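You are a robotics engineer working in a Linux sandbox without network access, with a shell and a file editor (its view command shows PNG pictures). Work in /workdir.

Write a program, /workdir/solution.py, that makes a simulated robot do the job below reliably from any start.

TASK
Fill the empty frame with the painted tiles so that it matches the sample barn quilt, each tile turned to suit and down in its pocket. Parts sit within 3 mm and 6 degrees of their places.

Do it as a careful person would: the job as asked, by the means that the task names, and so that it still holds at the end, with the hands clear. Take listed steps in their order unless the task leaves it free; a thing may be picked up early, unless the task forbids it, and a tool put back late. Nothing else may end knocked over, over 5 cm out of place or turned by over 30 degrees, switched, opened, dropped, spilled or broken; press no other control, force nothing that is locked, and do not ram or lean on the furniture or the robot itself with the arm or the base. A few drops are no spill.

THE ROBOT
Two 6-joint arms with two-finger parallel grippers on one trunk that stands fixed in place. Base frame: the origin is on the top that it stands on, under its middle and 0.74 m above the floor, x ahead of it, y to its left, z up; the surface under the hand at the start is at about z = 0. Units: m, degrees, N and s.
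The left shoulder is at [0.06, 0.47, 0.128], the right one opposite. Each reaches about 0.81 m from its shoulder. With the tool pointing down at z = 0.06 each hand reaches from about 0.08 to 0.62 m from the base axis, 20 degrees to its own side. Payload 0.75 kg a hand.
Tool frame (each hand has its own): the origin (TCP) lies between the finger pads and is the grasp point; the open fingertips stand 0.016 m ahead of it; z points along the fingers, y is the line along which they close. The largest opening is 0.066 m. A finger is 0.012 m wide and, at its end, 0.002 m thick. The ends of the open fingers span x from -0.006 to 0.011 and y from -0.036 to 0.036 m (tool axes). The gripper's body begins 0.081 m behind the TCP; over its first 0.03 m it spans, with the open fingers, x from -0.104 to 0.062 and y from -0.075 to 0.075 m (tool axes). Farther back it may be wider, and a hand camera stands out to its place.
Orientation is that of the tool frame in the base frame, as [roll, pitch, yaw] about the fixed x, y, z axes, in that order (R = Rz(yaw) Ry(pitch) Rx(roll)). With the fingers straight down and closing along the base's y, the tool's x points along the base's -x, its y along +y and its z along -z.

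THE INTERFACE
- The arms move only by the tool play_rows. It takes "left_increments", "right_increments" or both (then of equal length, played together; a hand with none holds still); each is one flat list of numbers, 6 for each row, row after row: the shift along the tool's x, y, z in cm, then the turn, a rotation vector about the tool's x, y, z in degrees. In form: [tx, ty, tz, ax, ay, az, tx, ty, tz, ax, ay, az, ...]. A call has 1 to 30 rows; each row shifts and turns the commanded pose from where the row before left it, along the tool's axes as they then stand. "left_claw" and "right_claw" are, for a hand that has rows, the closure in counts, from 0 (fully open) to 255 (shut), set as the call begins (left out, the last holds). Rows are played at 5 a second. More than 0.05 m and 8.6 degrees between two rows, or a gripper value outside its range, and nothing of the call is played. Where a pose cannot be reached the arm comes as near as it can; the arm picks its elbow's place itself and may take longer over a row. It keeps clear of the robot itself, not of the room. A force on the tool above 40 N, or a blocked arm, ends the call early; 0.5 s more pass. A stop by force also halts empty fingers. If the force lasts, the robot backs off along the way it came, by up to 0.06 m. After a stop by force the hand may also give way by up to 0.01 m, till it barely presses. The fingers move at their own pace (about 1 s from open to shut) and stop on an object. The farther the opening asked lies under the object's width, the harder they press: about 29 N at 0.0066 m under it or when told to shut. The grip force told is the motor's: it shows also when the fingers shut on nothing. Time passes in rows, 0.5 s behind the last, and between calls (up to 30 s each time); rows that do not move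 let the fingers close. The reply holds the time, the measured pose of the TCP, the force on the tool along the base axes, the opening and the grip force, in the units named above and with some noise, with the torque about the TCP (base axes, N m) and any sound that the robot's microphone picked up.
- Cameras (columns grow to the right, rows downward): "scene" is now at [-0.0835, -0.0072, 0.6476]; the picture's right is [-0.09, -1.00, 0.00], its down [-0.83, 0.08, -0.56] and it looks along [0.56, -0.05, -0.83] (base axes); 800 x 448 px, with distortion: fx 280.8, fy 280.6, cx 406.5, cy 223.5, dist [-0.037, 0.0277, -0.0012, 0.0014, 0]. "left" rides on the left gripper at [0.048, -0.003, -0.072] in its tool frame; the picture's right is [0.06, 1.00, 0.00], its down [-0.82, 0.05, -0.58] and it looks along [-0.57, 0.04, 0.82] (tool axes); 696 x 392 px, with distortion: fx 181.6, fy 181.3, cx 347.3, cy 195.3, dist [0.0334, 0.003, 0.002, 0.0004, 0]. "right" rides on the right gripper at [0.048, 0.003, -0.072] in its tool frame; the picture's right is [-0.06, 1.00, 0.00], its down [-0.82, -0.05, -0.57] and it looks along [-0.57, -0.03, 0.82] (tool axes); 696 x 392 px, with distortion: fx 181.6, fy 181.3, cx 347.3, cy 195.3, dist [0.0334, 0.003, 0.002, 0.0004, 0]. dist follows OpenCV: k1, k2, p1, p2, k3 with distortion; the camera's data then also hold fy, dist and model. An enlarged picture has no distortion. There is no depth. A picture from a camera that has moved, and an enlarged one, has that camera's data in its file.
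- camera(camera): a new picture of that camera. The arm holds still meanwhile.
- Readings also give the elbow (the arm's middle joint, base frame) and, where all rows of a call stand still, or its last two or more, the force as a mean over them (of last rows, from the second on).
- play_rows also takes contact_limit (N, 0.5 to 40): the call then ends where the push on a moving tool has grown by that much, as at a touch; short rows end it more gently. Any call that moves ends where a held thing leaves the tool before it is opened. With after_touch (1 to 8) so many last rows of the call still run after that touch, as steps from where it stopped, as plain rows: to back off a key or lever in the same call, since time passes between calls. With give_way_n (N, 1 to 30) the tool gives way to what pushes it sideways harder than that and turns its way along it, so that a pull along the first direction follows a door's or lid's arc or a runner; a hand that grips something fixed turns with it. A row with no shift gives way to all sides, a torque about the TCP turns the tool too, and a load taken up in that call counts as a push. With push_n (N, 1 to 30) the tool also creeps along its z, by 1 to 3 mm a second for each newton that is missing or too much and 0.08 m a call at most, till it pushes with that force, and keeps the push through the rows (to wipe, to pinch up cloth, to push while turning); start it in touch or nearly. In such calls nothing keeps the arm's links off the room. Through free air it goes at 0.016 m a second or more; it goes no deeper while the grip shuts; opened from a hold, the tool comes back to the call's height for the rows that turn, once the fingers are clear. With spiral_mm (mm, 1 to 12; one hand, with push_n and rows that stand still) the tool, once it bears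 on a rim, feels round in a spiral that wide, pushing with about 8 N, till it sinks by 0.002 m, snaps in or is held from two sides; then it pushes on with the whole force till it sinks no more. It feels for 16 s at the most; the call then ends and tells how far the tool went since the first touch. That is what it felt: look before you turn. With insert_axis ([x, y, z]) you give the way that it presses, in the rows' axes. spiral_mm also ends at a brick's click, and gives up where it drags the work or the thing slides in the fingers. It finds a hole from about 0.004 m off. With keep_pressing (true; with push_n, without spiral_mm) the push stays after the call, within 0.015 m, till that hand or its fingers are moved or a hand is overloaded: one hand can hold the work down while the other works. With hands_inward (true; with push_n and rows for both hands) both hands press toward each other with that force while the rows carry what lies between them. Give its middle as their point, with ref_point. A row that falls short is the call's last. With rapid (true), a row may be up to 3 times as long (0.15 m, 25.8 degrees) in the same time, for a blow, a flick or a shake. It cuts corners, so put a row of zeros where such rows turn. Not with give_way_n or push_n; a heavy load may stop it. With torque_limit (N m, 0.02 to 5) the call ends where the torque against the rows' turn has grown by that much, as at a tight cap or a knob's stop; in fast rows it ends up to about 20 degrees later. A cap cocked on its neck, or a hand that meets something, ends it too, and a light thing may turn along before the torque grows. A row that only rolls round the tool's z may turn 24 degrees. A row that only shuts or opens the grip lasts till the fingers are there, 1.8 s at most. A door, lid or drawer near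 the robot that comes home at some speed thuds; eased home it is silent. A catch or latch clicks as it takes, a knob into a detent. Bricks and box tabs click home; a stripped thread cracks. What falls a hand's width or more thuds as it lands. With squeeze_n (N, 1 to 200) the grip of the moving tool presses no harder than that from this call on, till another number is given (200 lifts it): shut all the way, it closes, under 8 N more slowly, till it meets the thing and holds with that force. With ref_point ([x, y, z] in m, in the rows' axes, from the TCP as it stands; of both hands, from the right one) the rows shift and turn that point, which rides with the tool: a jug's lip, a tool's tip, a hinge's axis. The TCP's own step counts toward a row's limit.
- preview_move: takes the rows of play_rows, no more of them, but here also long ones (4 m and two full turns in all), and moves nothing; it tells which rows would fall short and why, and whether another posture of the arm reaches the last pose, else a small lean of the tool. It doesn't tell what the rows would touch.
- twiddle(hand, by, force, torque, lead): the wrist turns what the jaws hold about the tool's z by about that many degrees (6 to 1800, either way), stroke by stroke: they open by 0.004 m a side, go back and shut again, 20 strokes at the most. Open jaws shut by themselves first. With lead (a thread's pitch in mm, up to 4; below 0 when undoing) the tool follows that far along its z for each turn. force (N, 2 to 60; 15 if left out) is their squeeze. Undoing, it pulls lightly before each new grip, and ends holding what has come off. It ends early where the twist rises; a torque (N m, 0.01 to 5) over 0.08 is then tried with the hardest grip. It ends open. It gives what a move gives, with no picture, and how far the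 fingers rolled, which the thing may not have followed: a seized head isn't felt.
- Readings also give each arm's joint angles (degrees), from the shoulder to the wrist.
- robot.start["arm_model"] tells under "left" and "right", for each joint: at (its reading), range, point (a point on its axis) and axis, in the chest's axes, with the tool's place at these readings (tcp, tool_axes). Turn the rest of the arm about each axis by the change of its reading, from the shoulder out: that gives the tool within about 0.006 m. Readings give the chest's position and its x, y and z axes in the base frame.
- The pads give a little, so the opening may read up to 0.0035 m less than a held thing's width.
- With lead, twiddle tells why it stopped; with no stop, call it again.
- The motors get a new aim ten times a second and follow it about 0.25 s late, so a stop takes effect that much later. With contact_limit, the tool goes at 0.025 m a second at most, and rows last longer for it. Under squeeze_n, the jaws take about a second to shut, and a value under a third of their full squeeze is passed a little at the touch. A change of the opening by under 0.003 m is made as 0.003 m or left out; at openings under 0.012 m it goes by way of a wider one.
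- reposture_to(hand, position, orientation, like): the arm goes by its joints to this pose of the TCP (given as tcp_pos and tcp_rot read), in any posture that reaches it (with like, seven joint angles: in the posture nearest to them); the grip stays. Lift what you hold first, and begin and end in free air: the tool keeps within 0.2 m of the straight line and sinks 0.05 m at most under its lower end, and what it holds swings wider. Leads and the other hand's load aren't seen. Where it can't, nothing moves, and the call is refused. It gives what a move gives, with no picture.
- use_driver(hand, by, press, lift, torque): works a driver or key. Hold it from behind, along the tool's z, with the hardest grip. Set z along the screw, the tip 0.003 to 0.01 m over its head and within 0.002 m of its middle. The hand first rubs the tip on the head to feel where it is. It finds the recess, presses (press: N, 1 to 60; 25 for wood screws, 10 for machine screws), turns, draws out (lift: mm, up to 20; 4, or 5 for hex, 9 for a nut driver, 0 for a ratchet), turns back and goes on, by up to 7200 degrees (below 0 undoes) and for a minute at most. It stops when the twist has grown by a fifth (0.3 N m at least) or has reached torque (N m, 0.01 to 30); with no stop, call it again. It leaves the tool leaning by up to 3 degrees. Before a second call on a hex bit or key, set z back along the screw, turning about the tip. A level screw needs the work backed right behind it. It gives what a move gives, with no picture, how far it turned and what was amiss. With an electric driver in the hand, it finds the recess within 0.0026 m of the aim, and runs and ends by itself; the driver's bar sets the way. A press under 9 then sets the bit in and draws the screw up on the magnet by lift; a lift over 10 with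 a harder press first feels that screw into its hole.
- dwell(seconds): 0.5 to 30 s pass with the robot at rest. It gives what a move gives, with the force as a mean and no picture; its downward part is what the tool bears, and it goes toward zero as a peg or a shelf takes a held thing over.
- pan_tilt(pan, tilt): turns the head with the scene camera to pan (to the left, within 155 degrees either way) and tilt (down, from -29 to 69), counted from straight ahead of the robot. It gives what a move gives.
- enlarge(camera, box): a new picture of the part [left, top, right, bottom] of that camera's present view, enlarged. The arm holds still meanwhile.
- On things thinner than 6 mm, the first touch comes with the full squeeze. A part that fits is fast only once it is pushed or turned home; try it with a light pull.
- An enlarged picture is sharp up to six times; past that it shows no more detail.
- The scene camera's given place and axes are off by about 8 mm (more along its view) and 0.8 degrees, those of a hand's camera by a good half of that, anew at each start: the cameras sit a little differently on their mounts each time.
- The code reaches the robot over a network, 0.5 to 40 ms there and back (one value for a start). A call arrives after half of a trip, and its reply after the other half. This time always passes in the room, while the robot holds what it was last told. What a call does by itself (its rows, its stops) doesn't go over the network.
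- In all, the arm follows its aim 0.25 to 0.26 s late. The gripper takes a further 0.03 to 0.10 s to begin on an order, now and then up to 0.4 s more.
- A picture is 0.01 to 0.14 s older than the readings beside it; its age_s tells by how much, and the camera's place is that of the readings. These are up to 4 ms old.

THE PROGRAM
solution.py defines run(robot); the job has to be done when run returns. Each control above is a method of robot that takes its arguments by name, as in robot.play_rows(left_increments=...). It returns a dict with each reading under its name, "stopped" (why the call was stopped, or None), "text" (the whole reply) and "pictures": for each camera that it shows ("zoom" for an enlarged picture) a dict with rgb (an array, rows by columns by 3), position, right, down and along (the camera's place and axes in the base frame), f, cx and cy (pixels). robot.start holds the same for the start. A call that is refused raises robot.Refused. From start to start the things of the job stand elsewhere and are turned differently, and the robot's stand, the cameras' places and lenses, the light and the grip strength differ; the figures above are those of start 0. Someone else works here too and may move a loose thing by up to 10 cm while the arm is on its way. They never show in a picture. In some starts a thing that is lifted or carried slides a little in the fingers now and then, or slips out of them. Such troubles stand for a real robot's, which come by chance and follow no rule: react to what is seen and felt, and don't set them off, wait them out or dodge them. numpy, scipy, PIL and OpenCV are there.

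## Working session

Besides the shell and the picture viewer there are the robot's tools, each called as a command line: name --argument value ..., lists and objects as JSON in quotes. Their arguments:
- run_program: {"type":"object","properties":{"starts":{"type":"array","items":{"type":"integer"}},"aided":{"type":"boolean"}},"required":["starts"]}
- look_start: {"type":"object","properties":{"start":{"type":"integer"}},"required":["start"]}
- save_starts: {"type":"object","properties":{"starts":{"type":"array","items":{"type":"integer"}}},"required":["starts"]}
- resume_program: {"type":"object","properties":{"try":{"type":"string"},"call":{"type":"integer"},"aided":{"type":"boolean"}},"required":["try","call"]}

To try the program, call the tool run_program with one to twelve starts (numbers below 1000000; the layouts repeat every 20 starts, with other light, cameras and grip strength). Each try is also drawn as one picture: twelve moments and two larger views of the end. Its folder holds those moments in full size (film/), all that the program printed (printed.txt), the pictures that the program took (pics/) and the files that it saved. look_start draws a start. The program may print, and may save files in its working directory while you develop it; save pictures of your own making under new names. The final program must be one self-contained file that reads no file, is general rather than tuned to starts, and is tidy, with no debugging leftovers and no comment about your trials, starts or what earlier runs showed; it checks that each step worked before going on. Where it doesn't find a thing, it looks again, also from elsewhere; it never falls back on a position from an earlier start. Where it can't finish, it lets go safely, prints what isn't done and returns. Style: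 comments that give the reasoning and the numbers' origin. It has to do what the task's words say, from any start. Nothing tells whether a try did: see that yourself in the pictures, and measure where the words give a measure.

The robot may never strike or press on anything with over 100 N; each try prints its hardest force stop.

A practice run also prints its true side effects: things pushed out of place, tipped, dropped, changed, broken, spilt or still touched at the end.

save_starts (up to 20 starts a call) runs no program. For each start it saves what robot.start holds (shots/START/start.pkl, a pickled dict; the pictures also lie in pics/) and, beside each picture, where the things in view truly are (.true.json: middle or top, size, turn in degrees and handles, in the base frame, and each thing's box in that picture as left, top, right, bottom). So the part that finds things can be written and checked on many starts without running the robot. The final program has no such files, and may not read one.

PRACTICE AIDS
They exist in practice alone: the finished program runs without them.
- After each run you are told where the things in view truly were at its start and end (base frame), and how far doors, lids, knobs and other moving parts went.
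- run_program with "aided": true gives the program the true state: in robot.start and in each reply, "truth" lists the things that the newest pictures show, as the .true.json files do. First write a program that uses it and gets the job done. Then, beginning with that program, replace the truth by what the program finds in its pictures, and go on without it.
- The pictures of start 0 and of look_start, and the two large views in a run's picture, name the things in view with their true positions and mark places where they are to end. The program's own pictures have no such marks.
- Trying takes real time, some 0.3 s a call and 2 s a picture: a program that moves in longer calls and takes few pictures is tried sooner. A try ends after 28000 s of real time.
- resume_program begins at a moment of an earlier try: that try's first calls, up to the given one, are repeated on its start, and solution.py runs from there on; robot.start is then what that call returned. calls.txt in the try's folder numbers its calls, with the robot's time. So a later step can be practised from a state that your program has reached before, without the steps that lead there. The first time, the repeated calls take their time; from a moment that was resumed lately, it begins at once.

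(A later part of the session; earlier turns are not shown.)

```bash
cd /workdir && sed -n 290,559p src/d_job.py; cat src/z_dev.py
```

```text
        guesses = [tile.pose]
        if search:
            for guess in spot_tiles(view, tile.kind, tile.pose[:3, 3], (0.025, 0.025)):
                turn = UP * wrapped(yaw_of(guess) - yaw_of(tile.pose))
                guesses.insert(0, pose(guess[:3, 3], pose(turn=turn)[:3, :3] @ tile.pose[:3, :3]))
        best = Fit(tile.pose, 0.0, 0, None)
        for guess in guesses:
            best = max(best, fit_tile(view, guess, tile.kind, spread(10, 12)), key=lambda fit: fit.share)
            if best.share > 0.85:
                break
        if best.share < 0.65 or abs(wrapped(yaw_of(best.pose) - yaw_of(tile.pose))) > 20 * DEG:
            raise Trouble(f"the {tile.kind} tile is not where it was")
        tile.pose = best.pose

    def pick(self, arm, tile, grip):
        """Looks from above, again from close by, and takes the tile."""
        hold = grip_pose(*grip)
        self.take_turn(arm)
        self.failures.append((tile.pose[:2, 3], arm, ("pick", grip[0])))
        opening = self.finger_room(tile, grip[0])
        arm.travel(at_travel_height(tile.pose @ pose(UP * 0.03) @ hold if tile.pose[2, 3] > 0.04
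                                    else tile.pose @ hold), opening)
        self.refind(arm, tile, search=True)
        arm.move((tile.pose @ pose(UP * (GRIP_DEPTH + 9 * MM)) @ hold, 7 * MM))
        self.refind(arm, tile, search=False)
        self.surveyed = False
        if opening < 50 * MM:
            arm.place(tile.pose @ pose(UP * (GRIP_DEPTH + 3 * MM)) @ hold, 2 * MM, 0.6 * MM)
        if arm.lower(tile.pose @ hold, 3 * MM, 1.3 * MM) > 2.5 * MM:
            raise Trouble("the fingers did not get down beside the tile")
        slip = difference(inverse(hold), inverse(arm.tips()) @ tile.pose)
        # Closing centres the tile and squares it with the pads.
        arm.tile, arm.held = tile, inverse(hold) @ pose(slip[:3] * (1 - np.abs(hold[:3, 1]).round()))
        self.loose.remove(tile)
        arm.set_opening(0)
        if not arm.grips():
            raise Trouble("the fingers did not close on the tile's sides")
        self.failures.pop()

    def measure_held(self, arm, view):
        """Measures the held tile, which may have slid or tipped between the pads."""
        tips = arm.tips()
        across = np.abs(arm.held[1, :3]).round()
        sigma = np.r_[5 * MM - 4.3 * MM * across, 1.5 * DEG + 8 * DEG * across]
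        fit = fit_tile(view, tips @ arm.held, arm.tile.kind, sigma)
        for slide in (8 * MM, -8 * MM, 15 * MM, -15 * MM):
            if fit.share < 0.75:
                other = fit_tile(view, tips @ pose((slide, 0, 0)) @ arm.held, arm.tile.kind, 2 * sigma)
                fit = max(fit, other, key=lambda f: f.share)
        if fit.share < 0.6 or not arm.grips():
            raise Trouble("the tile does not sit in the fingers")
        arm.held = inverse(tips) @ fit.pose

    def let_go(self, arm, opening):
        arm.set_opening(opening)
        arm.tile = None
        here = arm.tips()
        arm.move((here @ pose(-UP * 8 * MM), 3 * MM), (arm.drawn_in(shifted(here, UP * 0.028), 0), 7 * MM))

    def set_down(self, arm):
        """Lays the held tile on the table before the board, where both arms reach."""
        tile = arm.tile
        spots = [pose((self.frame[0, 3] - 0.172, y, TILE_HEIGHT))
                 for y in sorted(np.arange(-4, 5) * 0.03, key=lambda y: abs(y - 0.01 * arm.outwards))]
        spot = max(spots, key=lambda spot: min([0.07] + [np.linalg.norm(spot[:2, 3] - other.pose[:2, 3])
                                                         for other in self.loose]))
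        options = [spot @ pose(turn=UP * yaw) for yaw in np.arange(0, 360, 15) * DEG]
        spot = min(options, key=lambda option: arm.strain(shifted(option, UP * 0.06) @ inverse(arm.held))
                   + 0.1 * abs(wrapped(yaw_of(option @ inverse(arm.held) @ DOWN))))
        arm.travel(shifted(spot, UP * 0.012) @ inverse(arm.held))
        with contextlib.suppress(Trouble):      # it has to be put down even so
            self.measure_held(arm, arm.look())
        # The table is known by the hand's staying behind its aim.
        for depth in (5, 10, 15):
            arm.move((shifted(spot, -UP * depth * MM) @ inverse(arm.held), 2.5 * MM), fine=True)
            if (arm.tips() @ arm.held)[2, 3] > spot[2, 3] - (depth - 3) * MM:
                break
        tile.pose = arm.tips() @ arm.held
        arm.play([arm.joints + arm.band(arm.joints)[0]])
        self.loose.append(tile)
        self.let_go(arm, 52 * MM)

    # Seating

    def measure_frame(self, view, tile_pose):
        """The frame as the arm's model places it near this pose."""
        clear = view.behind(self.blocks(margin=1.5 * MM) + [tile_block(tile_pose, 1.5 * MM)])
        return fit_edges(clear, self.frame, frame_edges, (3, 2, 1, 0.7), self.frame, spread(1.0, 0.35))

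    def entry(self, arm, pocket, frame, gaps, height, most_tilt=np.inf):
        """The tile tipped towards one corner, which stands gaps off its two walls
        and height over the floor.

        The corner points to a rim if there is one: that is high enough to guide
        an almost level tile. Towards a divider it takes 6 degrees to get the
        corner in before the far edge touches down.
        """
        low = np.where(at_rim(pocket), np.sign(pocket_middle(pocket)[:2]), (-1, arm.outwards))
        tilts = np.minimum(np.where(at_rim(pocket), 3, 6) * DEG, most_tilt)
        corner = pocket_middle(pocket) + np.r_[low * (HALF_POCKET - gaps), height]
        return (frame @ pose(corner, np.cross(UP, np.r_[low * tilts, 0]))
                @ pose(np.r_[-low * HALF_TILE, TILE_HEIGHT], UP * self.pattern[pocket][1]))

    def take_aim(self, arm):
        """Measures the held tile and the frame in one picture; returns the frame."""
        view = arm.look()
        self.measure_held(arm, view)
        fit = self.measure_frame(view, arm.tips() @ arm.held)
        in_hand = inverse(arm.tips()) @ fit.pose
        if fit.count > 25:
            arm.learn_errors(fit, self.frame)
        return arm.tips() @ in_hand

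    def slide_in(self, arm, pocket, frame, firmness):
        """Lowers one corner into the pocket, slides it to the walls, and goes down along them."""
        def tips_at(*entry):
            return self.entry(arm, pocket, frame, *entry) @ inverse(arm.held)

        rims = at_rim(pocket)
        # Aiming three times the arm's scatter beyond a wall presses on it with 2 to 3 N.
        beyond = -np.where(rims, 2.2, 3) * MM * firmness
        arm.place(tips_at(ENTRY_GAP, TILE_HEIGHT + 3 * MM), 3 * MM, 1.2 * MM)
        arm.place(tips_at(ENTRY_GAP, RIM_HEIGHT + 2 * MM), 2.5 * MM, 0.9 * MM)
        # Each slide is made 3 mm under its wall's top, with the far edge still clear.
        if rims.any():
            height = RIM_HEIGHT - 3.3 * MM
            arm.lower(tips_at(ENTRY_GAP, height), 2 * MM, 1 * MM)
        if not rims.all():
            height = DIVIDER_HEIGHT - 2.8 * MM
            arm.lower(tips_at(np.where(rims, beyond, ENTRY_GAP), height), 1.5 * MM, 0.8 * MM, slide=rims.any())
        arm.move((arm.level(tips_at(beyond, height)), 1.5 * MM), (tips_at(beyond, 2.5 * MM, 3 * DEG), 1.5 * MM),
                 (tips_at(0.3 * MM, -1.5 * MM, 1.5 * DEG), 2 * MM), fine=True)

    def insert(self, arm, pocket, grip):
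        """Seats the held tile; it is let go only once all its corners are down."""
        tile = arm.tile
        self.failures.append((self.seat(pocket)[:2, 3], arm, ("insert", grip[0] % 2)))
        arm.travel(self.entry(arm, pocket, self.frame, ENTRY_GAP, HOVER) @ inverse(arm.held))
        for firmness in (1, 1.5, 1, 2):
            frame = self.take_aim(arm)
            self.slide_in(arm, pocket, frame, firmness)
            self.measure_held(arm, arm.look().behind(self.blocks() + frame_blocks(frame)))
            heights = apply(inverse(frame), foot_corners(arm.tips() @ arm.held))[:, 2]
            if heights.max() < DIVIDER_HEIGHT - 2 * MM:
                break
            arm.move((shifted(arm.tips(), UP * (HOVER - heights.min())), 4 * MM))
        else:
            raise Trouble("the tile does not go into its pocket")
        tile.pose = arm.tips() @ arm.held
        self.let_go(arm, RELEASE_OPENING)
        if not self.confirm(arm, tile, pocket):
            raise Trouble("the tile does not lie flat in its pocket")
        self.failures.pop()

    def confirm(self, arm, tile, pocket):
        """Counts the tile as seated if the hand's camera shows it flat in its pocket."""
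        view = arm.look()
        frame = self.measure_frame(view, tile.pose).pose
        seat = self.seat(pocket, frame)
        view = view.behind(self.blocks(tile) + frame_blocks(frame))
        fit = fit_tile(view, seat, tile.kind, spread(5, 8))
        if fit.share < 0.85:
            fit = max(fit, fit_tile(view, tile.pose, tile.kind, spread(5, 8)), key=lambda f: f.share)
        if fit.share < 0.6:
            return False
        # A tile that lies on the dividers stands 4 to 8 mm high.
        off = difference(seat, fit.pose)
        if np.abs(off[:3]).max() > 3 * MM or np.abs(off[3:]).max() > FLAT:
            tile.pose = fit.pose
            return False
        if tile in self.loose:
            self.loose.remove(tile)
        tile.pose, self.seated[pocket] = self.seat(pocket), tile
        return True

    def inspect(self, tile, pocket):
        """Has the nearer hand look whether a tile that the head saw at its pocket is down in it."""
        above = [(arm, shifted(self.seat(pocket) @ grip_pose(side, lean), UP * 0.032))
                 for arm in self.arms for side in range(4) for lean in LEANS[:3]]
        arm, tips = min(above, key=lambda way: way[0].strain(at_travel_height(way[1])) + 10 * tilt_of(way[1]))
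        self.take_turn(arm)
        arm.travel(tips, 50 * MM)
        return self.confirm(arm, tile, pocket)

    def own_pocket(self, tile):
        """The empty pocket at which the tile lies, if it is the right one and rightly turned."""
        for pocket in POCKETS:
            seat = self.seat(pocket)
            if (pocket not in self.seated and self.pattern[pocket][0] == tile.kind
                    and near_any(seat, [tile]) and abs(difference(seat, tile.pose)[5]) < 15 * DEG):
                return pocket
        return None

    # The course of the job

    def carry(self, tile, pocket):
        """Takes the tile to its pocket, or else to the table between the arms."""
        _, arm, grip, direct = self.best_way(self.pick_options(tile), self.place_options(pocket))
        if arm is None:
            raise Trouble(f"the {tile.kind} tile is out of reach")
        self.pick(arm, tile, grip)
        if direct:
            self.insert(arm, pocket, grip)
        else:
            self.set_down(arm)

    def step(self):
        """Clears a stray tile off the frame, else reseats one, else fills the next pocket."""
        on_frame = [tile for tile in self.loose
                    if np.abs((inverse(self.frame) @ tile.pose)[:2, 3]).max() < 2 * PITCH + 1.2 * HALF_TILE]
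        strays = [tile for tile in on_frame if self.own_pocket(tile) is None]
        if strays:
            self.carry(max(strays, key=lambda stray: stray.pose[2, 3]), None)
            self.survey()       # it may have hidden others
        elif on_frame:
            tile, pocket = on_frame[0], self.own_pocket(on_frame[0])
            if not self.inspect(tile, pocket):
                self.carry(tile, pocket)
        else:
            pocket, tile = self.plan()
            self.carry(tile, pocket)

    def free_hands(self):
        """Puts down whatever is still held and takes both arms out of the way."""
        for arm in self.arms:
            if arm.tile and not arm.grips():
                # It has slipped out, or is pinched askew at the place where it lay.
                arm.tile = None
                arm.set_opening(max(arm.gap + 6 * MM, 12 * MM))
            arm.regain_command()
            if arm.tile:
                self.set_down(arm)
        for arm in self.arms:
            arm.park()

    def do(self):
        for arm in self.arms:
            arm.reposture(arm.parking)
        self.find_frame_and_sample()
        for arm in self.arms:
            self.calibrate(arm)
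        setbacks, upset = 0, True
        for _ in range(MOST_STEPS):
            done = len(self.seated)
            try:
                if upset or (done == len(POCKETS) and not self.surveyed):
                    self.free_hands()
                    self.survey()
                    upset = False
                if len(self.seated) == len(POCKETS):
                    return
                self.step()
            except (Trouble, self.robot.Refused) as trouble:
                print("Looking again:", trouble)
                setbacks, upset = setbacks + 1, True
            if len(self.seated) > done:
                setbacks = 0
            if setbacks == MOST_SETBACKS:
                return


def run(robot):
    job = Job(robot)
    for part in (job.do, job.free_hands):
        try:
            part()
        except (Trouble, robot.Refused) as trouble:
            print("Stopped:", trouble)
    missing = [pocket for pocket in POCKETS if pocket not in job.seated]
    print(f"Not done: pockets (row, column) {missing}." if missing else "The quilt is complete.")


# ---- development hooks (never part of the final program)
import pickle, time, traceback
_LOG = []; _OUT = []; _N = [0]; _FAULT = {}
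np.set_printoptions(precision=2, suppress=True, linewidth=220)
def _say(*a):
    _OUT.append('%d ' % _N[0] + ' '.join(str(x) for x in a))
class _Rec:
    def __init__(s, robot):
        s._r = robot; s.start = robot.start; s.Refused = robot.Refused
    def __getattr__(s, name):
        def call(**kw):
            r = getattr(s._r, name)(**kw); _N[0] += 1
            q = dict(r); q['pictures'] = {k: {a: b for a, b in p.items() if a != 'rgb'} for k, p in r['pictures'].items()}
            _LOG.append((name, kw, q))
            if r.get('stopped'): _say('STOPPED', r['stopped'])
            return r
        return call
def _d(v): return np.r_[v[:3] / MM, v[3:] / DEG].round(1)
def _wd(a, b): return _d(twist(a, b))
def _hook(owner, name, after=None, before=None):
    f = owner[name] if isinstance(owner, dict) else getattr(owner, name)
    def g(*a, **k):
        if before: before(*a, **k)
        r = f(*a, **k)
        if after: after(r, *a, **k)
        return r
    owner.__setitem__(name, g) if isinstance(owner, dict) else setattr(owner, name, g)
def _moved(r, s, *legs, **k):
    if _C.get('on'): return _say('  slide', len(legs), _corners(s), 'err', _wd(legs[-1][0], s.tips())[:3], 'el', round(s.joints[2] / DEG), 'F', _LOG[-1][2].get(s.side + '_contact_force'))
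    t = legs[-1][0]
    _say('  move', s.side[0], (t[:3, 3] / MM).round(0), 'err', _wd(t, s.tips()), 'el', round(s.joints[2] / DEG), 'F', _LOG[-1][2].get(s.side + '_contact_force'), 'gap', round(s.gap / MM, 1), 'fine' if k.get('fine') else '', len(legs))
_hook(Arm, 'move', _moved)
_hook(Arm, 'set_opening', lambda r, s, o: _say('  claw', round(o / MM), round(s.gap / MM, 1), _LOG[-1][2][s.side + '_finger_force'], (s.tips()[:3, 3] / MM).round(1)))
_hook(Arm, 'find_fingers', lambda r, s: _say('fingers', r, s.mount[:3, 3] / MM))
_hook(Arm, 'learn_errors', before=lambda s, fit, frame: _say('  frame', s.side[0], round(fit.share, 2), fit.count, _d(difference(frame, fit.pose))))
_hook(Job, 'calibrate', lambda r, s, a: _say('cal', _d(a.errors[:6]), a.errors[6:10] / DEG, _d(a.errors[10:16]), a.errors[16:] / DEG))
_hook(Job, 'free_hands', before=lambda s: _C.clear())
_hook(Job, 'survey', lambda r, s: _say('survey', len(s.seated), len(s.loose), ' '.join('%s%d,%d,%d/%d' % (t.kind[0], *(t.pose[:3, 3] / MM).round(), round(tilt_of(t.pose) / DEG)) for t in s.loose)))
_hook(Job, 'pick', before=lambda s, a, t, g: _say('PICK', a.side, t.kind, (t.pose[:3, 3] / MM).round(), 'tilt', round(tilt_of(t.pose) / DEG), g[0], round(g[1] / DEG), 't', [r for r in _LOG if 'time_s' in r[2]][-1][2]['time_s']))
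_hook(Job, 'insert', before=lambda s, a, p, g: _say('INSERT', p, a.side, 'lean', round(g[1] / DEG), 'yaw', round(yaw_of(s.seat(p) @ inverse(a.held) @ DOWN) / DEG)))
_hook(Job, 'set_down', before=lambda s, a: _say('SETDOWN'))
_C = {}
def _corners(a):
    p, f = _C['p'], _C['f']
    low = np.where(at_rim(p), np.sign(pocket_middle(p)[:2]), (-1, a.outwards))
    c = apply(inverse(f), foot_corners(a.tips() @ a.held)) - pocket_middle(p); c[:, :2] *= low
    c = c[[np.argmax(c[:, 0] * u + c[:, 1] * v) for u, v in ((1, 1), (-1, 1), (1, -1), (-1, -1))]] / MM
    return 'gap %s far %s z %s yaw %.1f' % ((20.5 - c[0, :2]).round(1), (20.5 + c[3, :2]).round(1), c[:, 2].round(1), wrapped(yaw_of(inverse(f) @ a.tips() @ a.held) - _C['y']) / DEG)
_hook(Job, 'slide_in', before=lambda s, a, p, f, k: (_C.update(p=p, f=f, y=s.pattern[p][1], on=1), _say('TRY', p, a.side, 'close', 'x' if abs(a.tips()[0, 1]) > .7 else 'y', 'el', round(a.joints[2] / DEG), 'tilt', round(tilt_of(a.tips()) / DEG), k)))
_hook(Job, 'confirm', lambda r, s, a, t, p: _say('CONFIRM', r))
_hook(Job, 'inspect', before=lambda s, t, p: _say('INSPECT', p))
_H = [None]
_hook(Job, 'measure_held', lambda r, s, a, v: _say('  held', (a.held[:3, 3] / MM).round(1), 'change', _wd(_H[0], a.held), 'RESULT ' + _corners(a) if _C.pop('on', 0) else ''), lambda s, a, v: _H.__setitem__(0, a.held))
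_hook(globals(), 'fit_tile', lambda r, v, g, *a, **k: (v.camera[2, 3] < .4 or a[1][2] < .002) and _say('    tile' if v.camera[2, 3] < .4 else '    headtile', round(r.share, 2), r.count, _wd(g, r.pose), 'z', round(r.pose[2, 3] / MM, 1)))
_print = print
def print(*a): _say('PRINT', *a); _print(_N[0], *a)
_run = run
def run(robot):
    t0 = time.time(); c0 = time.process_time()
    try: _run(_Rec(robot))
    except Exception: _say(traceback.format_exc()); _print(traceback.format_exc()[-600:])
    finally:
        _print('calls', _N[0], 'real', round(time.time() - t0), 'cpu', round(time.process_time() - c0), *['%s %d' % (k, sum(k in l for l in _OUT)) for k in ('INSERT', 'TRY', 'SETDOWN', 'INSPECT', 'survey')])
        if type(robot).__name__ != 'Replay':
            pickle.dump((robot.start, _LOG), open('log.pkl', 'wb')); open('trace.txt', 'w').write('\n'.join(_OUT) + '\n')
```

```bash
cd /workdir && cat src/b_vision.py; ls runs/013_start25 runs/013_start25/pics
```

```text
# -------------------------------------------------------------------- vision

# Hue (middle, half width, degrees) and least saturation of the key colours,
# wide enough for lit tops, shaded sides and the cameras' colour casts.
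KEY_COLOURS = {"red": (-1, 13, 0.5), "teal": (172, 25, 0.28),
               "blue": (224, 22, 0.3), "pink": (316, 32, 0.08)}
CELL = 2 * MM               # grain of the rectified pictures used for searching
SAMPLE_SLOPE = 72 * DEG     # of the easel, from the level


def camera_pose(picture):
    u, _, v = np.linalg.svd(np.column_stack(
        [picture["right"], picture["down"], picture["along"]]))
    return pose(picture["position"], u @ v)


class Block:
    """A box between two corners in its own frame: an obstacle to sight or hand."""

    def __init__(self, placed, low, high):
        self.into = inverse(placed)
        self.low, self.high = np.array(low, float), np.array(high, float)

    def crossed(self, eye, points):
        eye = apply(self.into, eye)
        rays = apply(self.into, points) - eye + 1e-12
        first, second = (self.low - eye) / rays, (self.high - eye) / rays
        enters, leaves = np.minimum(first, second).max(-1), np.maximum(first, second).min(-1)
        return (enters < leaves) & (enters < 1) & (leaves > 0)

    def distance(self, points):
        """Negative inside."""
        local = apply(self.into, points)
        out = np.maximum(self.low - local, local - self.high)
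        return np.linalg.norm(np.maximum(out, 0), axis=-1) + np.minimum(out.max(-1), 0)


def tile_block(tile, margin=0.0):
    half = HALF_TILE + margin
    return Block(tile, (-half, -half, -TILE_HEIGHT - margin), (half, half, 0))


def frame_blocks(frame):
    """The frame as a slab up to the dividers' tops, and its four rims."""
    return [Block(frame, (-HALF_FRAME, -HALF_FRAME, -FLOOR_Z), (HALF_FRAME, HALF_FRAME, DIVIDER_HEIGHT))] + [
        Block(frame @ pose(turn=UP * k * np.pi / 2), (1.5 * PITCH + HALF_POCKET, -HALF_FRAME, -FLOOR_Z),
              (HALF_FRAME, HALF_FRAME, RIM_HEIGHT)) for k in range(4)]


class View:
    """An undistorted picture with the best known pose of its camera."""

    def __init__(self, picture, camera):
        self.camera = camera
        self.f = picture["f"]
        self.centre = np.array([picture["cx"], picture["cy"]])
        self.rgb = cv2.GaussianBlur(picture["rgb"].astype(np.float32), (0, 0), 0.7)
        self.free = np.ones(self.rgb.shape[:2], np.float32)
        self.free[:3] = self.free[-3:] = self.free[:, :3] = self.free[:, -3:] = 0
        self.blocks = []

    def behind(self, blocks):
        """The same view, told that these blocks stand in the way."""
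        other = copy.copy(self)
        other.blocks = self.blocks + list(blocks)
        return other

    def project(self, points):
        local = apply(inverse(self.camera), points)
        return self.f * local[..., :2] / np.maximum(local[..., 2:], MM) + self.centre

    def pixels_per_metre(self, points):
        return self.f / np.maximum(apply(inverse(self.camera), points)[..., 2], MM)

    @staticmethod
    def sample(image, pixels):
        """The image at an (n, m, 2) array of pixels; zero outside."""
        return cv2.remap(image, pixels.astype(np.float32), None, cv2.INTER_LINEAR)

    def sees(self, points):
        seen = self.sample(self.free, self.project(points)[None])[0] > 0.99
        for block in self.blocks:
            seen &= ~block.crossed(self.camera[:3, 3], points)
        return seen

    def hide(self, points, margin=3):
        """Marks what lies behind the convex hull of the points as unseen."""
        hull = cv2.convexHull(np.clip(self.project(points), -2e4, 2e4).astype(np.int32))
        cv2.fillConvexPoly(self.free, hull, 0)
        cv2.polylines(self.free, [hull], True, 0, 2 * margin)

    def rectify(self, plane, half):
        """Colours and visibility on a patch of a plane, and the patch's points."""
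        x, y = np.meshgrid(*[np.arange(-h, h + CELL / 2, CELL) for h in half])
        points = np.dstack([x, y, 0 * x])
        pixels = self.project(apply(plane, points))
        blur = 0.3 * CELL * self.pixels_per_metre(plane[:3, 3])
        smooth = cv2.GaussianBlur(self.rgb, (0, 0), float(np.clip(blur, 0.3, 3)))
        return self.sample(smooth, pixels), self.sample(self.free, pixels) > 0.5, points


def key_paint(rgb, kind):
    """How much each pixel looks like the key colour of that kind, 0 to 1."""
    hue, saturation, value = cv2.split(cv2.cvtColor(rgb / np.float32(255), cv2.COLOR_RGB2HSV))
    middle, width, least = KEY_COLOURS[kind]
    off = np.abs((hue - middle + 180) % 360 - 180)
    return (ramp(off, 1.15 * width, 0.85 * width) * ramp(value, 0.12, 0.2)
            * ramp(saturation, 0.8 * least, 1.2 * least))


def light_paint(rgb, kind):
    """Grows with the yellowness (pink tiles) or whiteness (others) of a colour."""
    if kind == "pink":
        return np.maximum(rgb[..., :2].min(-1) - rgb[..., 2], 0)
    return rgb.min(-1)


def turned_grid(half, yaw):
    """Coordinates of a template's cells in a frame turned by yaw."""
    count = int(half / CELL)
    x, y = np.meshgrid(*[np.arange(-count, count + 1) * CELL] * 2)
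    return x * np.cos(yaw) + y * np.sin(yaw), y * np.cos(yaw) - x * np.sin(yaw)


def correlate(image, weights):
    return cv2.filter2D(image.astype(np.float32), -1, weights.astype(np.float32),
                        borderType=cv2.BORDER_CONSTANT)


def tile_scores(rgb, seen, kind, yaws, lone=True):
    """For each yaw, a map of how well a tile's top fits there (1 is perfect)."""
    key = key_paint(rgb, kind) * seen
    # The light half is told from table and board by being the lightest thing near.
    light = light_paint(rgb, kind)
    lightest = cv2.dilate(cv2.blur(light, (3, 3)), np.ones((25, 25)))
    light = ramp(light / np.maximum(lightest, 60), 0.65, 0.85) * seen * (1 - key)
    maps = []
    for yaw in yaws:
        x, y = turned_grid(0.036, yaw)
        size = np.maximum(abs(x), abs(y))
        first = (size < HALF_TILE) & (x + y > MM)
        second = (size < HALF_TILE) & (x + y < -MM)
        ring = (size > HALF_TILE + MM) & (size < HALF_TILE + 6 * MM) & lone
        area = first.sum() + second.sum()
        maps.append(correlate(key, (first - 1.0 * second - 0.25 * ring) / area)
                    + correlate(light, (second - 1.0 * first - 0.5 * ring) / area))
    return np.array(maps)


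def spot_tiles(view, kind, middle, half, least=0.45):
    """Rough poses of the tiles of one kind whose tops lie about level with middle."""
    plane = pose(middle)
    rgb, seen, points = view.rectify(plane, np.add(half, 0.03))
    yaws = np.arange(0, 360, 12) * DEG
    scores = tile_scores(rgb, seen, kind, yaws)
    best = scores.max(0) * np.all(np.abs(points[..., :2]) <= half, axis=-1)
    found = []
    while best.max() > least:
        at = np.unravel_index(best.argmax(), best.shape)
        tile = plane @ pose(points[at], UP * yaws[scores[:, at[0], at[1]].argmax()])
        if painted_as(view, tile, kind):
            found.append(tile)
        best[np.linalg.norm(points - points[at], axis=-1) < 0.025] = 0
    return found


def spot_frame(view, middle, half, yaws, heights=(0,)):
    """Rough pose of the empty frame: light pockets within dark bars."""
    best = (-np.inf, None)
    for height in heights:
        plane = shifted(middle, UP * (height + DIVIDER_HEIGHT))
        rgb, seen, points = view.rectify(plane, np.add(half, 0.12))
        level = np.log(rgb[..., 1] + 10) * seen
        around = cv2.blur(level, (21, 21)) / (cv2.blur(seen * 1.0, (21, 21)) + 1e-6)
        contrast = np.clip(level - around, -0.5, 0.3) * seen
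        near = np.all(np.abs(points[..., :2]) <= half, axis=-1)
        for yaw in yaws:
            x, y = turned_grid(0.145, yaw)
            size = np.maximum(abs(x), abs(y))
            to_bar = np.minimum(*[abs((v + PITCH / 2) % PITCH - PITCH / 2) for v in (x, y)])
            dark = (size < HALF_FRAME) & ((size > 2 * PITCH - MM) | (to_bar < 2.5 * MM))
            light = (size < 2 * PITCH) & (to_bar > 5 * MM)
            score = correlate(contrast, light / light.sum() - dark / dark.sum()) * near
            at = np.unravel_index(score.argmax(), score.shape)
            if score[at] > best[0]:
                best = score[at], plane @ pose(points[at] - UP * DIVIDER_HEIGHT, UP * yaw)
    return best[1]


class Fit:
    """A fitted pose, the share of the expected edges that were met, and the
    information (inverse covariance) that the picture gave about it."""

    def __init__(self, fitted, share, count, information):
        self.pose, self.share, self.count, self.information = fitted, share, count, information


def locate_edges(view, placed, points, along, inward, reach, rate):
    """Searches across model edges for their place in the picture.

    rate(inside, outside, index) says how much a pair of colours looks like the
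    edge. Returns the indices met, their pixels, the normals, and how many
    points were in view.
    """
    world = apply(placed, points)
    pixels = view.project(world)
    tangent = unit(view.project(apply(placed, points + along * MM)) - pixels + 1e-9)
    normal = tangent[:, ::-1] * [1, -1]
    towards = view.project(apply(placed, points + inward * MM)) - pixels
    normal *= np.where((towards * normal).sum(1) > 0, -1, 1)[:, None]
    index = np.flatnonzero(view.sees(world))
    if len(index) == 0:
        return index, pixels[index], normal[index], 0
    pixels, tangent, normal = pixels[index], tangent[index], normal[index]
    limit = np.maximum(reach * view.pixels_per_metre(world[index]), 1.5)
    steps = np.arange(-np.ceil(limit.max()) - 3, np.ceil(limit.max()) + 3.1, 0.5)
    lines = pixels[:, None] + normal[:, None] * steps[:, None]
    colours = sum(view.sample(view.rgb, lines + k * tangent[:, None]) for k in (-1, 0, 1)) / 3
    # Colours are compared 1.5 px to either side, just beyond the blur of an edge.
    inside, outside, steps = colours[:, :-6], colours[:, 6:], steps[3:-3]
    change = np.linalg.norm(colours[:, 4:-2] - colours[:, 2:-4], axis=-1)
    peak = (change >= np.roll(change, 1, 1)) & (change > np.roll(change, -1, 1))
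    peak &= (np.abs(steps) <= limit[:, None]) & (view.sample(view.free, lines)[:, 3:-3] > 0.99)
    score = rate(inside, outside, index) * peak * (1 - 0.3 * (steps / limit[:, None]) ** 2)
    at = np.clip(score.argmax(1), 1, len(steps) - 2)
    row = np.arange(len(index))
    before, top, after = (change[row, at + k] for k in (-1, 0, 1))
    offset = steps[at] + 0.25 * np.clip((before - after) / (before - 2 * top + after - 1e-6), -1, 1)
    met = score[row, at] > 0.2
    return index[met], (pixels + normal * offset[:, None])[met], normal[met], len(index)


def fit_edges(view, start, edges, reaches, prior, sigma):
    """Moves a pose till the model's edges lie on those of the picture.

    edges(view, pose) gives the model's visible edge points and their rating;
    the search narrows from reach to reach (mm). The pose is held to prior
    with standard deviations sigma, along its own axes.
    """
    current, share, count, information = start, 0.0, 0, np.zeros((6, 6))
    for reach in reaches:
        points, along, inward, rate = edges(view, current)
        index, pixels, normal, expected = locate_edges(
            view, current, points, along, inward, reach * MM, rate)
        if len(index) < 8:
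            return Fit(current, 0.0, 0, np.zeros((6, 6)))
        points = points[index]
        for _ in range(4):
            local = inverse(view.camera) @ current
            x, y, z = apply(local, points).T
            error = ((view.project(apply(current, points)) - pixels) * normal).sum(1)
            slope = np.column_stack([normal, -(normal[:, 0] * x + normal[:, 1] * y) / z])
            slope = (slope * (view.f / z)[:, None]) @ local[:3, :3]
            jacobian = np.hstack([slope, np.cross(points, slope)])
            # Cauchy weights; an edge is taken as good to a pixel, since
            # neighbouring points share most of their error.
            scale = np.maximum(0.3 * reach * MM * view.f / z, 0.5)
            weight = 1 / (1 + (error / scale) ** 2)
            information = (jacobian.T * weight) @ jacobian
            pull = (jacobian.T * weight) @ error + difference(prior, current) / sigma ** 2
            current = stepped(current, -np.linalg.solve(information + np.diag(sigma ** -2.0), pull))
        count = int(np.sum(np.abs(error) < np.maximum(0.35 * MM * view.f / z, 0.8)))
        share = count / expected
    return Fit(current, share, count, information)


def foot_corners(tile):
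    return apply(tile, (SIDES + np.roll(SIDES, 1, 0)) * HALF_TILE - UP * TILE_HEIGHT)


def face_colour(view, tile, points):
    world = apply(tile, points)
    seen = view.sees(world)
    if not seen.any():
        return np.full(3, -1000.0)
    return np.median(view.sample(view.rgb, view.project(world[seen])[None])[0], axis=0)


def unlike(colours, known, shade):
    """Distance of colours from a known one whose brightness may be off by the factor shade."""
    gain = np.clip((colours * known).sum(-1) / ((known ** 2).sum(-1) + 1), 1 / shade, shade)
    return np.linalg.norm(colours - gain[..., None] * known, axis=-1)


HALF_TOP = np.array([[3, 3, 0], [13, -7, 0], [-7, 13, 0], [13, 3, 0], [3, 13, 0],
                     [13, 13, 0], [8, 8, 0], [8, -1, 0], [-1, 8, 0]]) * MM


def tile_edges(view, tile):
    """The edges of a tile that face the camera, each known by the colour within."""
    eye = apply(inverse(tile), view.camera[:3, 3])
    marks = np.linspace(-0.85, 0.85, 10)[:, None]
    key, light = [(face_colour(view, tile, half), half.mean(0)) for half in (HALF_TOP, -HALF_TOP)]
    lines = [(marks * [HALF_TILE, -HALF_TILE, 0], unit(SIDES[0] - SIDES[1]), SIDES[0], *key)]
    for out, along, top in zip(SIDES, np.roll(SIDES, 1, 0), (key, key, light, light)):
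        edge = (out + marks * along) * HALF_TILE
        lines.append((edge, along, -out, *top))
        # A side face counts once it is seen at more than a grazing 5 degrees.
        if unit(eye - out * HALF_TILE) @ out > 0.09:
            waist = edge - UP * TILE_HEIGHT / 2
            side = face_colour(view, tile, waist[2:-2]), waist.mean(0)
            lines.append((edge - UP * TILE_HEIGHT, along, UP, *side))
            for end in (along, -along):
                upright = (out + end) * HALF_TILE + (marks[1::3] - 1) * UP * TILE_HEIGHT / 2
                lines.append((upright, UP, -end, *side))
    points, along, inward, colours, middles = (
        np.vstack([np.broadcast_to(line[k], line[0].shape) for line in lines]) for k in range(5))
    # The hand's shadow often lies across a face, so its shades close to the edge
    # count as well as its middle one, and each may be a little lighter or darker.
    shades = [colours]
    for part in (0.1, 0.3):
        close = apply(tile, points + part * (middles - points))
        shade = view.sample(view.rgb, view.project(close)[None])[0]
        same_paint = np.minimum(unlike(shade, colours, 3), unlike(colours, shade, 3)) < 15 + 30 * part
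        shades.append(np.where((same_paint & view.sees(close))[:, None], shade, colours))

    def rate(inside, outside, index):
        strange = np.min([unlike(inside, shade[index, None], 1.2) for shade in shades], axis=0)
        step = np.linalg.norm(outside - inside, axis=-1)
        return ramp(step, 4, 30) / (1 + (strange / (15 + 0.25 * step)) ** 4)

    return points, along, inward, rate


def painted_as(view, tile, kind):
    """Whether the two halves of the top have the colours of that kind."""
    key, light = (face_colour(view, tile, sign * HALF_TOP) for sign in (1, -1))
    paint = key_paint(np.float32([[key, light]]).clip(0), kind)[0]
    # Either half may lie in the hand's shadow, so brightness itself does not count.
    paleness = [light_paint(colour, kind) / max(colour.max(), 45) for colour in (key, light)]
    return paint[0] > 0.4 and paint[1] < 0.4 and paleness[1] > paleness[0] + 0.1


def fit_tile(view, guess, kind, sigma):
    """The tile near guess. Unless the first fit is all but perfect, fits from
    tilted and shifted starts compete with it."""
    ways = [np.array([np.cos(a), np.sin(a), 0]) for a in np.arange(6) * np.pi / 3]
    steps = [np.zeros(6)] + [np.r_[way * 2.5 * MM, 0, 0, 0] for way in ways[::2]] + [
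        np.r_[0, 0, 0, way * 18 * DEG] for way in ways]
    best = Fit(guess, 0.0, 0, None)
    for step in steps:
        start = stepped(guess, np.clip(step, -1.5 * sigma, 1.5 * sigma))
        fit = fit_edges(view, start, tile_edges, (5, 3.5, 2.5, 1.5, 1), guess, sigma)
        if fit.share > best.share and fit.count >= 22 and painted_as(view, fit.pose, kind):
            best = fit
        if best.share > 0.95:
            break
    return best


def frame_lines():
    """Points on the top and foot edges of the frame's walls, with the way
    along the wall, the way out of it and whether it is a top edge."""
    rows = []
    for out, along in zip(SIDES, np.roll(SIDES, 1, 0)):
        for pocket, mark in itertools.product(POCKETS, (-14, -7, 0, 7, 14)):
            foot = pocket_middle(pocket) - out * HALF_POCKET + along * mark * MM
            height = RIM_HEIGHT if foot @ out < -1.5 * PITCH else DIVIDER_HEIGHT
            rows += [(foot + UP * WALL_FOOT, along, out, False), (foot + UP * height, along, out, True)]
        for mark in np.arange(-96, 97, 6):
            rows.append((out * HALF_FRAME + along * mark * MM + UP * RIM_HEIGHT, along, out, True))
    return [np.array(column) for column in zip(*rows)]


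FRAME_LINES = frame_lines()


def frame_edges(view, frame):
    """The outline of the frame's dark walls against what lies behind them."""
    points, along, out, top = FRAME_LINES
    facing = ((apply(inverse(frame), view.camera[:3, 3]) - points) * out).sum(1) > 0
    outline = facing != top

    def rate(inside, outside, _):
        wall, ground = inside[..., :2].mean(-1), outside[..., :2].mean(-1)
        return ramp((ground - wall) / (ground + 10), 0.05, 0.45)

    return points[outline], along[outline], -out[outline], rate


def finger_points(gap, side, x, thick, back):
    """Points of a finger in the frame of the fingertips. x runs from -1 to 1
    over its width, thick from 0 (pad) to 1 (outside), back from its tip."""
    x, thick, back = np.broadcast_arrays(x, thick, back)
    return np.stack([x * (TIP_HALF_WIDTH + WIDENING * back),
                     side * (gap / 2 + thick * THICKENING * back), -back], -1)


def finger_outline(gap):
    """The three edges of each finger's silhouette: tip, far pad edge, near back."""
    marks = np.linspace(0.1, 1, 12)
    points, along, inward = [], [], []
    for side in (-1, 1):
        for line, within in ((finger_points(gap, side, 1.7 * marks - 0.95, 0, 0), -UP),
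                             (finger_points(gap, side, -1, 0, marks * 0.018), SIDES[0]),
                             (finger_points(gap, side, 1, 1, marks * 0.012), -SIDES[0])):
            points.append(line)
            along += [unit(line[-1] - line[0])] * len(line)
            inward += [within] * len(line)
    return np.vstack(points), np.array(along), np.array(inward)


def fit_fingers(view, gap):
    """Where the fingertips are, for a view whose camera is given in their frame."""
    points, along, inward = finger_outline(gap)
    level = np.log(view.rgb.max(-1) + 15)
    # The cameras sit up to a centimetre off their stated place on the hand.
    shifts = np.array(list(itertools.product(np.arange(-14, 14.5), np.arange(-14, 14.5),
                                             np.arange(-14, 14.5, 2)))) * MM
    body = np.vstack([finger_points(gap, side, x, 0.3, np.array([2, 6, 10]) * MM)
                      for side in (-1, 1) for x in (-0.7, 0, 0.7)])
    across = unit(np.cross(along, points - view.camera[:3, 3]))
    across *= np.sign((across * inward).sum(1))[:, None]
    within, beyond = (view.sample(level, view.project(shifts[:, None] + p))
                      for p in (np.vstack([points + across * MM, body]), points - across * MM))
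    within[within == 0] = np.median(level)
    start = pose(shifts[(np.minimum(beyond, np.median(level)).mean(1) - within.mean(1)).argmax()])

    def rate(inside, outside, _):
        finger, ground = inside.max(-1), outside.max(-1)
        return ramp(ground - finger, 10, 60) * ramp(finger, 110, 70)

    return fit_edges(view, start, lambda *_: (points, along, inward, rate),
                     (2, 1, 0.5), start, spread(5, 0.3))


def read_sample(view):
    """The sample as {pocket: (kind, yaw)} and the pose of its face, or None.

    The sample leans on an easel behind the board. Upright planes at several
    distances are tried; the right one shows sixteen tiles at the frame's pitch.
    """
    yaws = np.arange(4) * np.pi / 2
    cells = np.round([pocket_middle(p)[:2] / CELL for p in POCKETS]).astype(int)
    best = (0, None, None)
    for distance, yaw in itertools.product(np.arange(0.52, 0.72, 0.02), np.array([-8, 0, 8]) * DEG):
        plane = pose((distance, 0, 0.13), UP * yaw) @ pose(turn=(0, -SAMPLE_SLOPE, 0))
        rgb, seen, points = view.rectify(plane, (0.17, 0.26))
        scores = np.array([tile_scores(rgb, seen, kind, yaws, lone=False) for kind in KEY_COLOURS])
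        scores = scores.reshape(-1, *seen.shape)
        likeliest = cv2.dilate(scores.max(0), np.ones((3, 3)))
        total = sum(np.roll(likeliest, (-dy, -dx), (0, 1)) for dx, dy in cells)
        y, x = np.unravel_index(total.argmax(), total.shape)
        if total[y, x] > best[0]:
            votes = [np.roll(scores, (2 - y - dy, 2 - x - dx), (1, 2))[:, :5, :5].max((1, 2))
                     for dx, dy in cells]
            best = total[y, x], np.array(votes), plane @ pose(points[y, x])
    _, votes, face = best
    if votes is None:
        return None
    ranked = np.sort(votes, axis=1)
    if ranked[:, -1].min() < 0.45 or (ranked[:, -1] - ranked[:, -2]).min() < 0.1:
        return None
    kinds = list(KEY_COLOURS)
    return {p: (kinds[v // 4], yaws[v % 4]) for p, v in zip(POCKETS, votes.argmax(1))}, face

runs/013_start25:
pics

runs/013_start25/pics:
000_left.json
000_left.png
000_right.json
000_right.png
000_scene.json
000_scene.png
```

View /workdir/runs/013_start25/pics/000_scene.png

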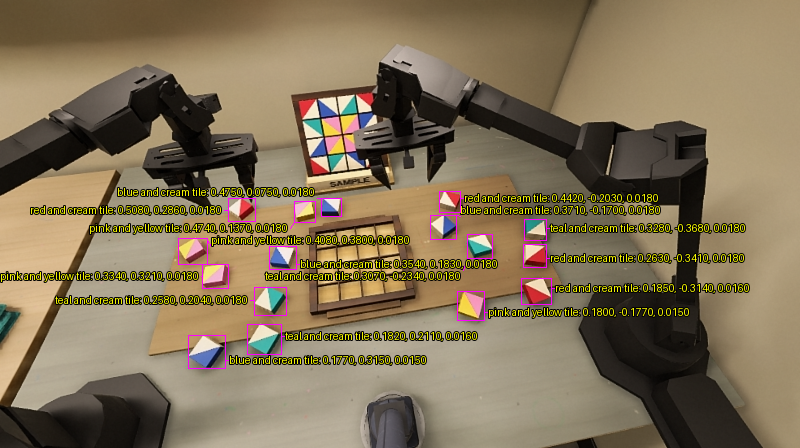

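```bash
cd /workdir && ls runs/012_start25 runs/012_start25/film; sed -n 1,12p runs/012_start25/calls.txt; grep -n "move l" runs/012_start25/trace.txt | head -70
```

```text
runs/012_start25:
calls.txt
film
film.png
log.pkl
pics
printed.txt
solution.py
trace.txt

runs/012_start25/film:
00_0s.png
01_30s.png
02_61s.png
03_106s.png
04_138s.png
05_177s.png
06_232s.png
07_294s.png
08_379s.png
09_527s.png
10_655s.png
11_768s.png
1 1.4 s reposture_to
2 3.2 s reposture_to
3 4.3 s pan_tilt
4 4.3 s camera
5 4.3 s enlarge
6 4.5 s enlarge
7 10.5 s play_rows
8 10.5 s enlarge
9 14.8 s play_rows
10 14.8 s enlarge
11 19.6 s play_rows
12 19.6 s enlarge
1:7   move l [300. 300. 160.] err [-0.8 -2.   0.4  0.   0.1 -0.2] el 112 F [-3.9, 2.7, -1.4] gap 65.9  2
3:9   move l [296.  86. 150.] err [-0.   0.4  0.4  0.1 -0.  -0.1] el 77 F [-4.0, 7.8, -2.3] gap 65.9  2
5:11   move l [316. 106. 100.] err [-0.2 -0.4  0.5 -0.  -0.  -0. ] el 96 F [5.4, -7.2, 1.0] gap 65.9  2
7:13   move l [366.  76.  80.] err [ 0.1  0.3  1.1 -0.1 -0.2  0.2] el 69 F [-5.7, 7.6, -1.4] gap 65.9  2
9:16   move l [266.  56.  70.] err [ 0.9  0.  -0.7 -0.  -0.   0. ] el 90 F [4.3, -6.3, -2.0] gap 65.9  2
11:18   move l [270. 420. 240.] err [-0.6 -0.1  2.2 -0.  -0.4  0.3] el 108 F [0.5, -0.7, -3.8] gap 65.9  2
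27:35   move l [507. 292.  70.] err [ 0.2  0.9  0.6  0.1 -0.1  0.3] el 76 F [-8.1, 2.6, -0.6] gap 56.2  3
31:37   move l [502. 289.  36.] err [ 0.8  0.1  1.   0.1 -0.2  0.2] el 78 F [0.9, 1.0, 2.2] gap 56.2  1
33:39   move l [502. 289.  21.] err [ 0.7 -0.5  0.2  0.1 -0.   0.1] el 80 F [1.7, -0.4, 3.8] gap 56.2 fine 1
36:42   move l [380.  92.  57.] err [-0.2 -0.6  0.5 -0.2  0.  -0.3] el 71 F [0.2, -1.9, 3.0] gap 39.0  4
48:50   move l [382.  92.  56.] err [ 0.7 -0.2 -0.6 -0.  -0.1 -0.1] el 71 F [2.8, -3.3, -4.7] gap 42.9  2
52:52   move l [353. 185.  70.] err [ 0.2 -0.   0.6  0.1 -0.2  0. ] el 102 F [7.0, -5.4, -0.8] gap 56.2  3
55:54   move l [350. 184.  35.] err [-0.3  0.3  0.  -0.1  0.2  0.2] el 106 F [1.3, -1.0, 3.1] gap 56.2  1
57:56   move l [350. 184.  21.] err [ 0.6  0.8 -0.1 -0.1 -0.1 -0.2] el 106 F [0.6, 0.3, 3.7] gap 56.2 fine 1
60:58   move l [380.  49.  58.] err [ 0.1  0.4  0.   0.  -0.1  0.2] el 76 F [0.2, 0.9, 3.1] gap 39.0  3
75:69   move l [383.  47.  56.] err [ 0.4 -0.3 -0.2 -0.  -0.2 -0.1] el 72 F [-0.1, -0.7, -4.2] gap 42.9  2
79:71   move l [270. 420. 240.] err [-0.6  0.7  2.   0.1 -0.4  0. ] el 108 F [0.7, 0.3, -4.0] gap 42.9  3
131:111   move l [256. 205.  70.] err [ 1.2 -0.5  1.  -0.2 -0.2  0.1] el 115 F [-1.8, 3.1, 0.2] gap 55.8  2
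134:113   move l [254. 204.  36.] err [-0.2 -0.1 -0.3 -0.  -0.2 -0.1] el 118 F [-0.1, 0.2, 2.4] gap 55.8  1
136:115   move l [254. 204.  21.] err [ 0.3 -0.3 -0.1  0.1 -0.1 -0.2] el 119 F [-0.3, -0.8, 3.3] gap 55.8 fine 1
139:117   move l [337.  91.  58.] err [ 0.8  0.7 -0.6  0.1 -0.2  0. ] el 87 F [1.9, -1.0, 2.4] gap 39.0  3
152:126   move l [338.  91.  55.] err [ 0.3  0.2 -0.2  0.1  0.1  0. ] el 83 F [0.8, -0.7, -4.8] gap 42.9  2
156:129   move l [330. 323.  70.] err [ 0.3 -0.9  0.2 -0.  -0.2  0. ] el 120 F [4.6, -3.9, 0.5] gap 55.8  3
158:131   move l [326. 321.  35.] err [ 0.3 -0.3  0.2 -0.3 -0.   0.1] el 124 F [0.4, -0.2, 3.0] gap 55.8  1
160:133   move l [326. 322.  21.] err [-0.6  0.2 -0.1  0.3  0.1 -0. ] el 125 F [0.7, 0.4, 2.7] gap 55.8 fine 1
163:136   move l [337.  47.  59.] err [ 0.7 -0.2  0.9  0.1 -0.2 -0.1] el 78 F [0.8, 0.3, 3.1] gap 39.0  3
175:144   move l [336.  47.  55.] err [ 0.1  0.1 -0.6  0.2  0.1  0. ] el 70 F [-0.2, -1.1, -4.6] gap 42.9  2
179:146   move l [270. 420. 240.] err [ 0.3 -0.3  1.7  0.2 -0.5 -0.2] el 108 F [2.9, -0.9, -3.0] gap 42.9  3
243:191   move l [172. 314.  70.] err [-1.  -0.6 -2.2  0.1  0.4 -0.4] el 145 F [3.2, -4.5, -0.4] gap 56.2  3
246:193   move l [167. 314.  31.] err [-1.6 -0.1 -2.5  0.2  0.7 -0.5] el 151 F [0.7, -1.2, 4.2] gap 56.2  1
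248:195   move l [170. 314.  17.] err [-2.   0.5 -2.1  0.4  0.4 -0.5] el 152 F [0.1, -1.0, 3.4] gap 56.2 fine 1
251:197   move l [291.  90.  56.] err [-2.5 -1.  -4.8  0.2  0.3 -0.6] el 94 F [1.0, -0.3, 3.1] gap 39.0  4
268:210   move l [290.  89.  56.] err [-2.   1.  -4.5  0.   0.3 -0.1] el 92 F [0.0, -0.9, -4.5] gap 42.9  2
272:213   move l [404. 384.  70.] err [-0.3 -1.1 -3.5  0.3  0.3 -0.4] el 109 F [-5.4, 1.4, 0.3] gap 56.2  3
274:215   move l [400. 381.  35.] err [-1.6 -1.2 -3.4  0.3  0.3 -0.4] el 113 F [0.8, 0.3, 2.7] gap 56.2  1
276:217   move l [400. 381.  21.] err [-1.6 -0.8 -4.1  0.   0.2 -0.1] el 114 F [0.5, -0.1, 3.7] gap 56.2 fine 1
279:220   move l [296.  47.  55.] err [-3.3 -0.5 -4.1  0.2  0.5 -0.4] el 86 F [0.4, -0.5, 2.6] gap 39.0  3
295:232   move l [294.  44.  53.] err [-0.9  1.1 -6.4  0.3  0.3 -0.3] el 80 F [0.2, -1.1, -4.9] gap 42.9  2
299:234   move l [473. 141.  70.] err [-1.4 -0.4 -4.3  0.2  0.4 -0. ] el 70 F [-7.1, 5.5, -1.0] gap 56.2  4
301:236   move l [471. 140.  36.] err [-2.6 -1.6 -5.6  0.3  0.2 -0.4] el 71 F [0.4, -1.4, 2.4] gap 56.2  1
303:238   move l [470. 140.  21.] err [-1.4 -2.6 -0.3  0.3  0.6 -0.4] el 73 F [2.5, -0.8, 2.6] gap 56.2 fine 1
306:241   move l [297.   3.  59.] err [-3.6 -1.7 -4.6  0.3  0.5 -0.4] el 80 F [0.5, -1.3, 3.0] gap 39.0  4
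323:254   move l [293.  -2.  54.] err [-2.6 -0.6 -5.6  0.2  0.5 -0.4] el 74 F [0.9, -0.9, -4.0] gap 39.0  1
339:267   move l [297.   2.  54.] err [-3.3  0.7 -5.2  0.   0.5 -0.4] el 75 F [0.9, -1.8, -4.9] gap 42.9  2
343:270   move l [270. 420. 240.] err [-0.2 -1.1 -1.7  0.   0.2 -0.5] el 108 F [1.3, -0.5, -3.4] gap 42.9  3
406:317   move l [178. 210.  70.] err [-0.8  0.1 -3.2  0.2  0.5 -0.3] el 130 F [1.6, -4.8, -0.4] gap 55.8  3
409:319   move l [173. 211.  32.] err [-2.1  1.2 -2.4  0.3  0.6 -0.2] el 135 F [0.8, -0.5, 2.7] gap 55.8  1
411:321   move l [176. 211.  18.] err [-1.8  0.4 -3.3  0.1  0.3 -0.2] el 136 F [0.3, -0.5, 3.5] gap 55.8 fine 1
414:324   move l [253.  46.  55.] err [-3.5 -0.1 -4.3  0.3  0.3 -0.3] el 90 F [-0.1, -1.5, 3.6] gap 39.0  4
431:337   move l [247.  47.  55.] err [-1.6  0.4 -5.   0.2  0.3 -0.1] el 86 F [0.4, -1.4, -4.4] gap 39.0  1
448:350   move l [247.  45.  52.] err [-2.8  0.2 -4.5  0.1  0.5 -0.1] el 96 F [0.7, -1.2, -4.3] gap 39.0  1
467:365   move l [250.  43.  48.] err [-1.3  0.1 -4.4  0.2  0.2 -0.3] el 98 F [1.3, -1.2, -5.1] gap 39.0  1
493:382   move l [150.   2. 100.] err [-0.7 -1.2 -8.7  0.5 -0.1 -0. ] el 83 F [0.3, -2.5, -4.2] gap 39.0  2
496:385   move l [149.   0. 100.] err [ 1.4  0.8 -9.6  0.6 -0.4 -0.3] el 83 F [0.2, -1.4, -4.4] gap 39.0  2
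499:388   move l [148.   1. 100.] err [-0.3 -0.4 -7.2  0.7 -0.2 -0.4] el 82 F [-0.1, -2.6, -4.7] gap 39.0  2
502:391   move l [151.   0. 100.] err [  1.4   1.4 -11.4   0.6  -0.1  -0.2] el 83 F [0.7, -1.8, -4.2] gap 39.0  2
505:394   move l [150.   0. 100.] err [ 1.2  1.1 -9.2  0.9 -0.1 -0. ] el 83 F [-0.1, -1.6, -4.3] gap 39.0  2
508:397   move l [150.   1. 100.] err [  0.9   1.1 -12.3   0.8  -0.2  -0.1] el 83 F [-0.5, -1.0, -4.8] gap 39.0  2
511:400   move l [149.   2. 100.] err [ 1.9  0.1 -9.7  0.6 -0.1 -0.1] el 83 F [-0.2, -3.4, -4.8] gap 39.0  2
```

```bash
cd /workdir && ls shots | head -30; ls shots/0 shots/0/pics; python - <<'E'
import cv2,numpy as np,glob
ims=[]
for s in range(20):
    f=glob.glob(f'shots/{s}/pics/*scene.png')[0]
    im=cv2.resize(cv2.imread(f),(480,269),interpolation=cv2.INTER_AREA); cv2.putText(im,str(s),(5,25),0,0.9,(0,255,255),2); ims.append(im)
cv2.imwrite('tmp/m20.png',np.vstack([np.hstack(ims[i*4:i*4+4]) for i in range(5)]))
E
```

```text
0
1
10
11
12
13
14
15
16
17
18
19
2
3
4
5
6
7
8
9
shots/0:
pics
start.pkl

shots/0/pics:
000_left.json
000_left.png
000_left.true.json
000_right.json
000_right.png
000_right.true.json
000_scene.json
000_scene.png
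000_scene.true.json
```

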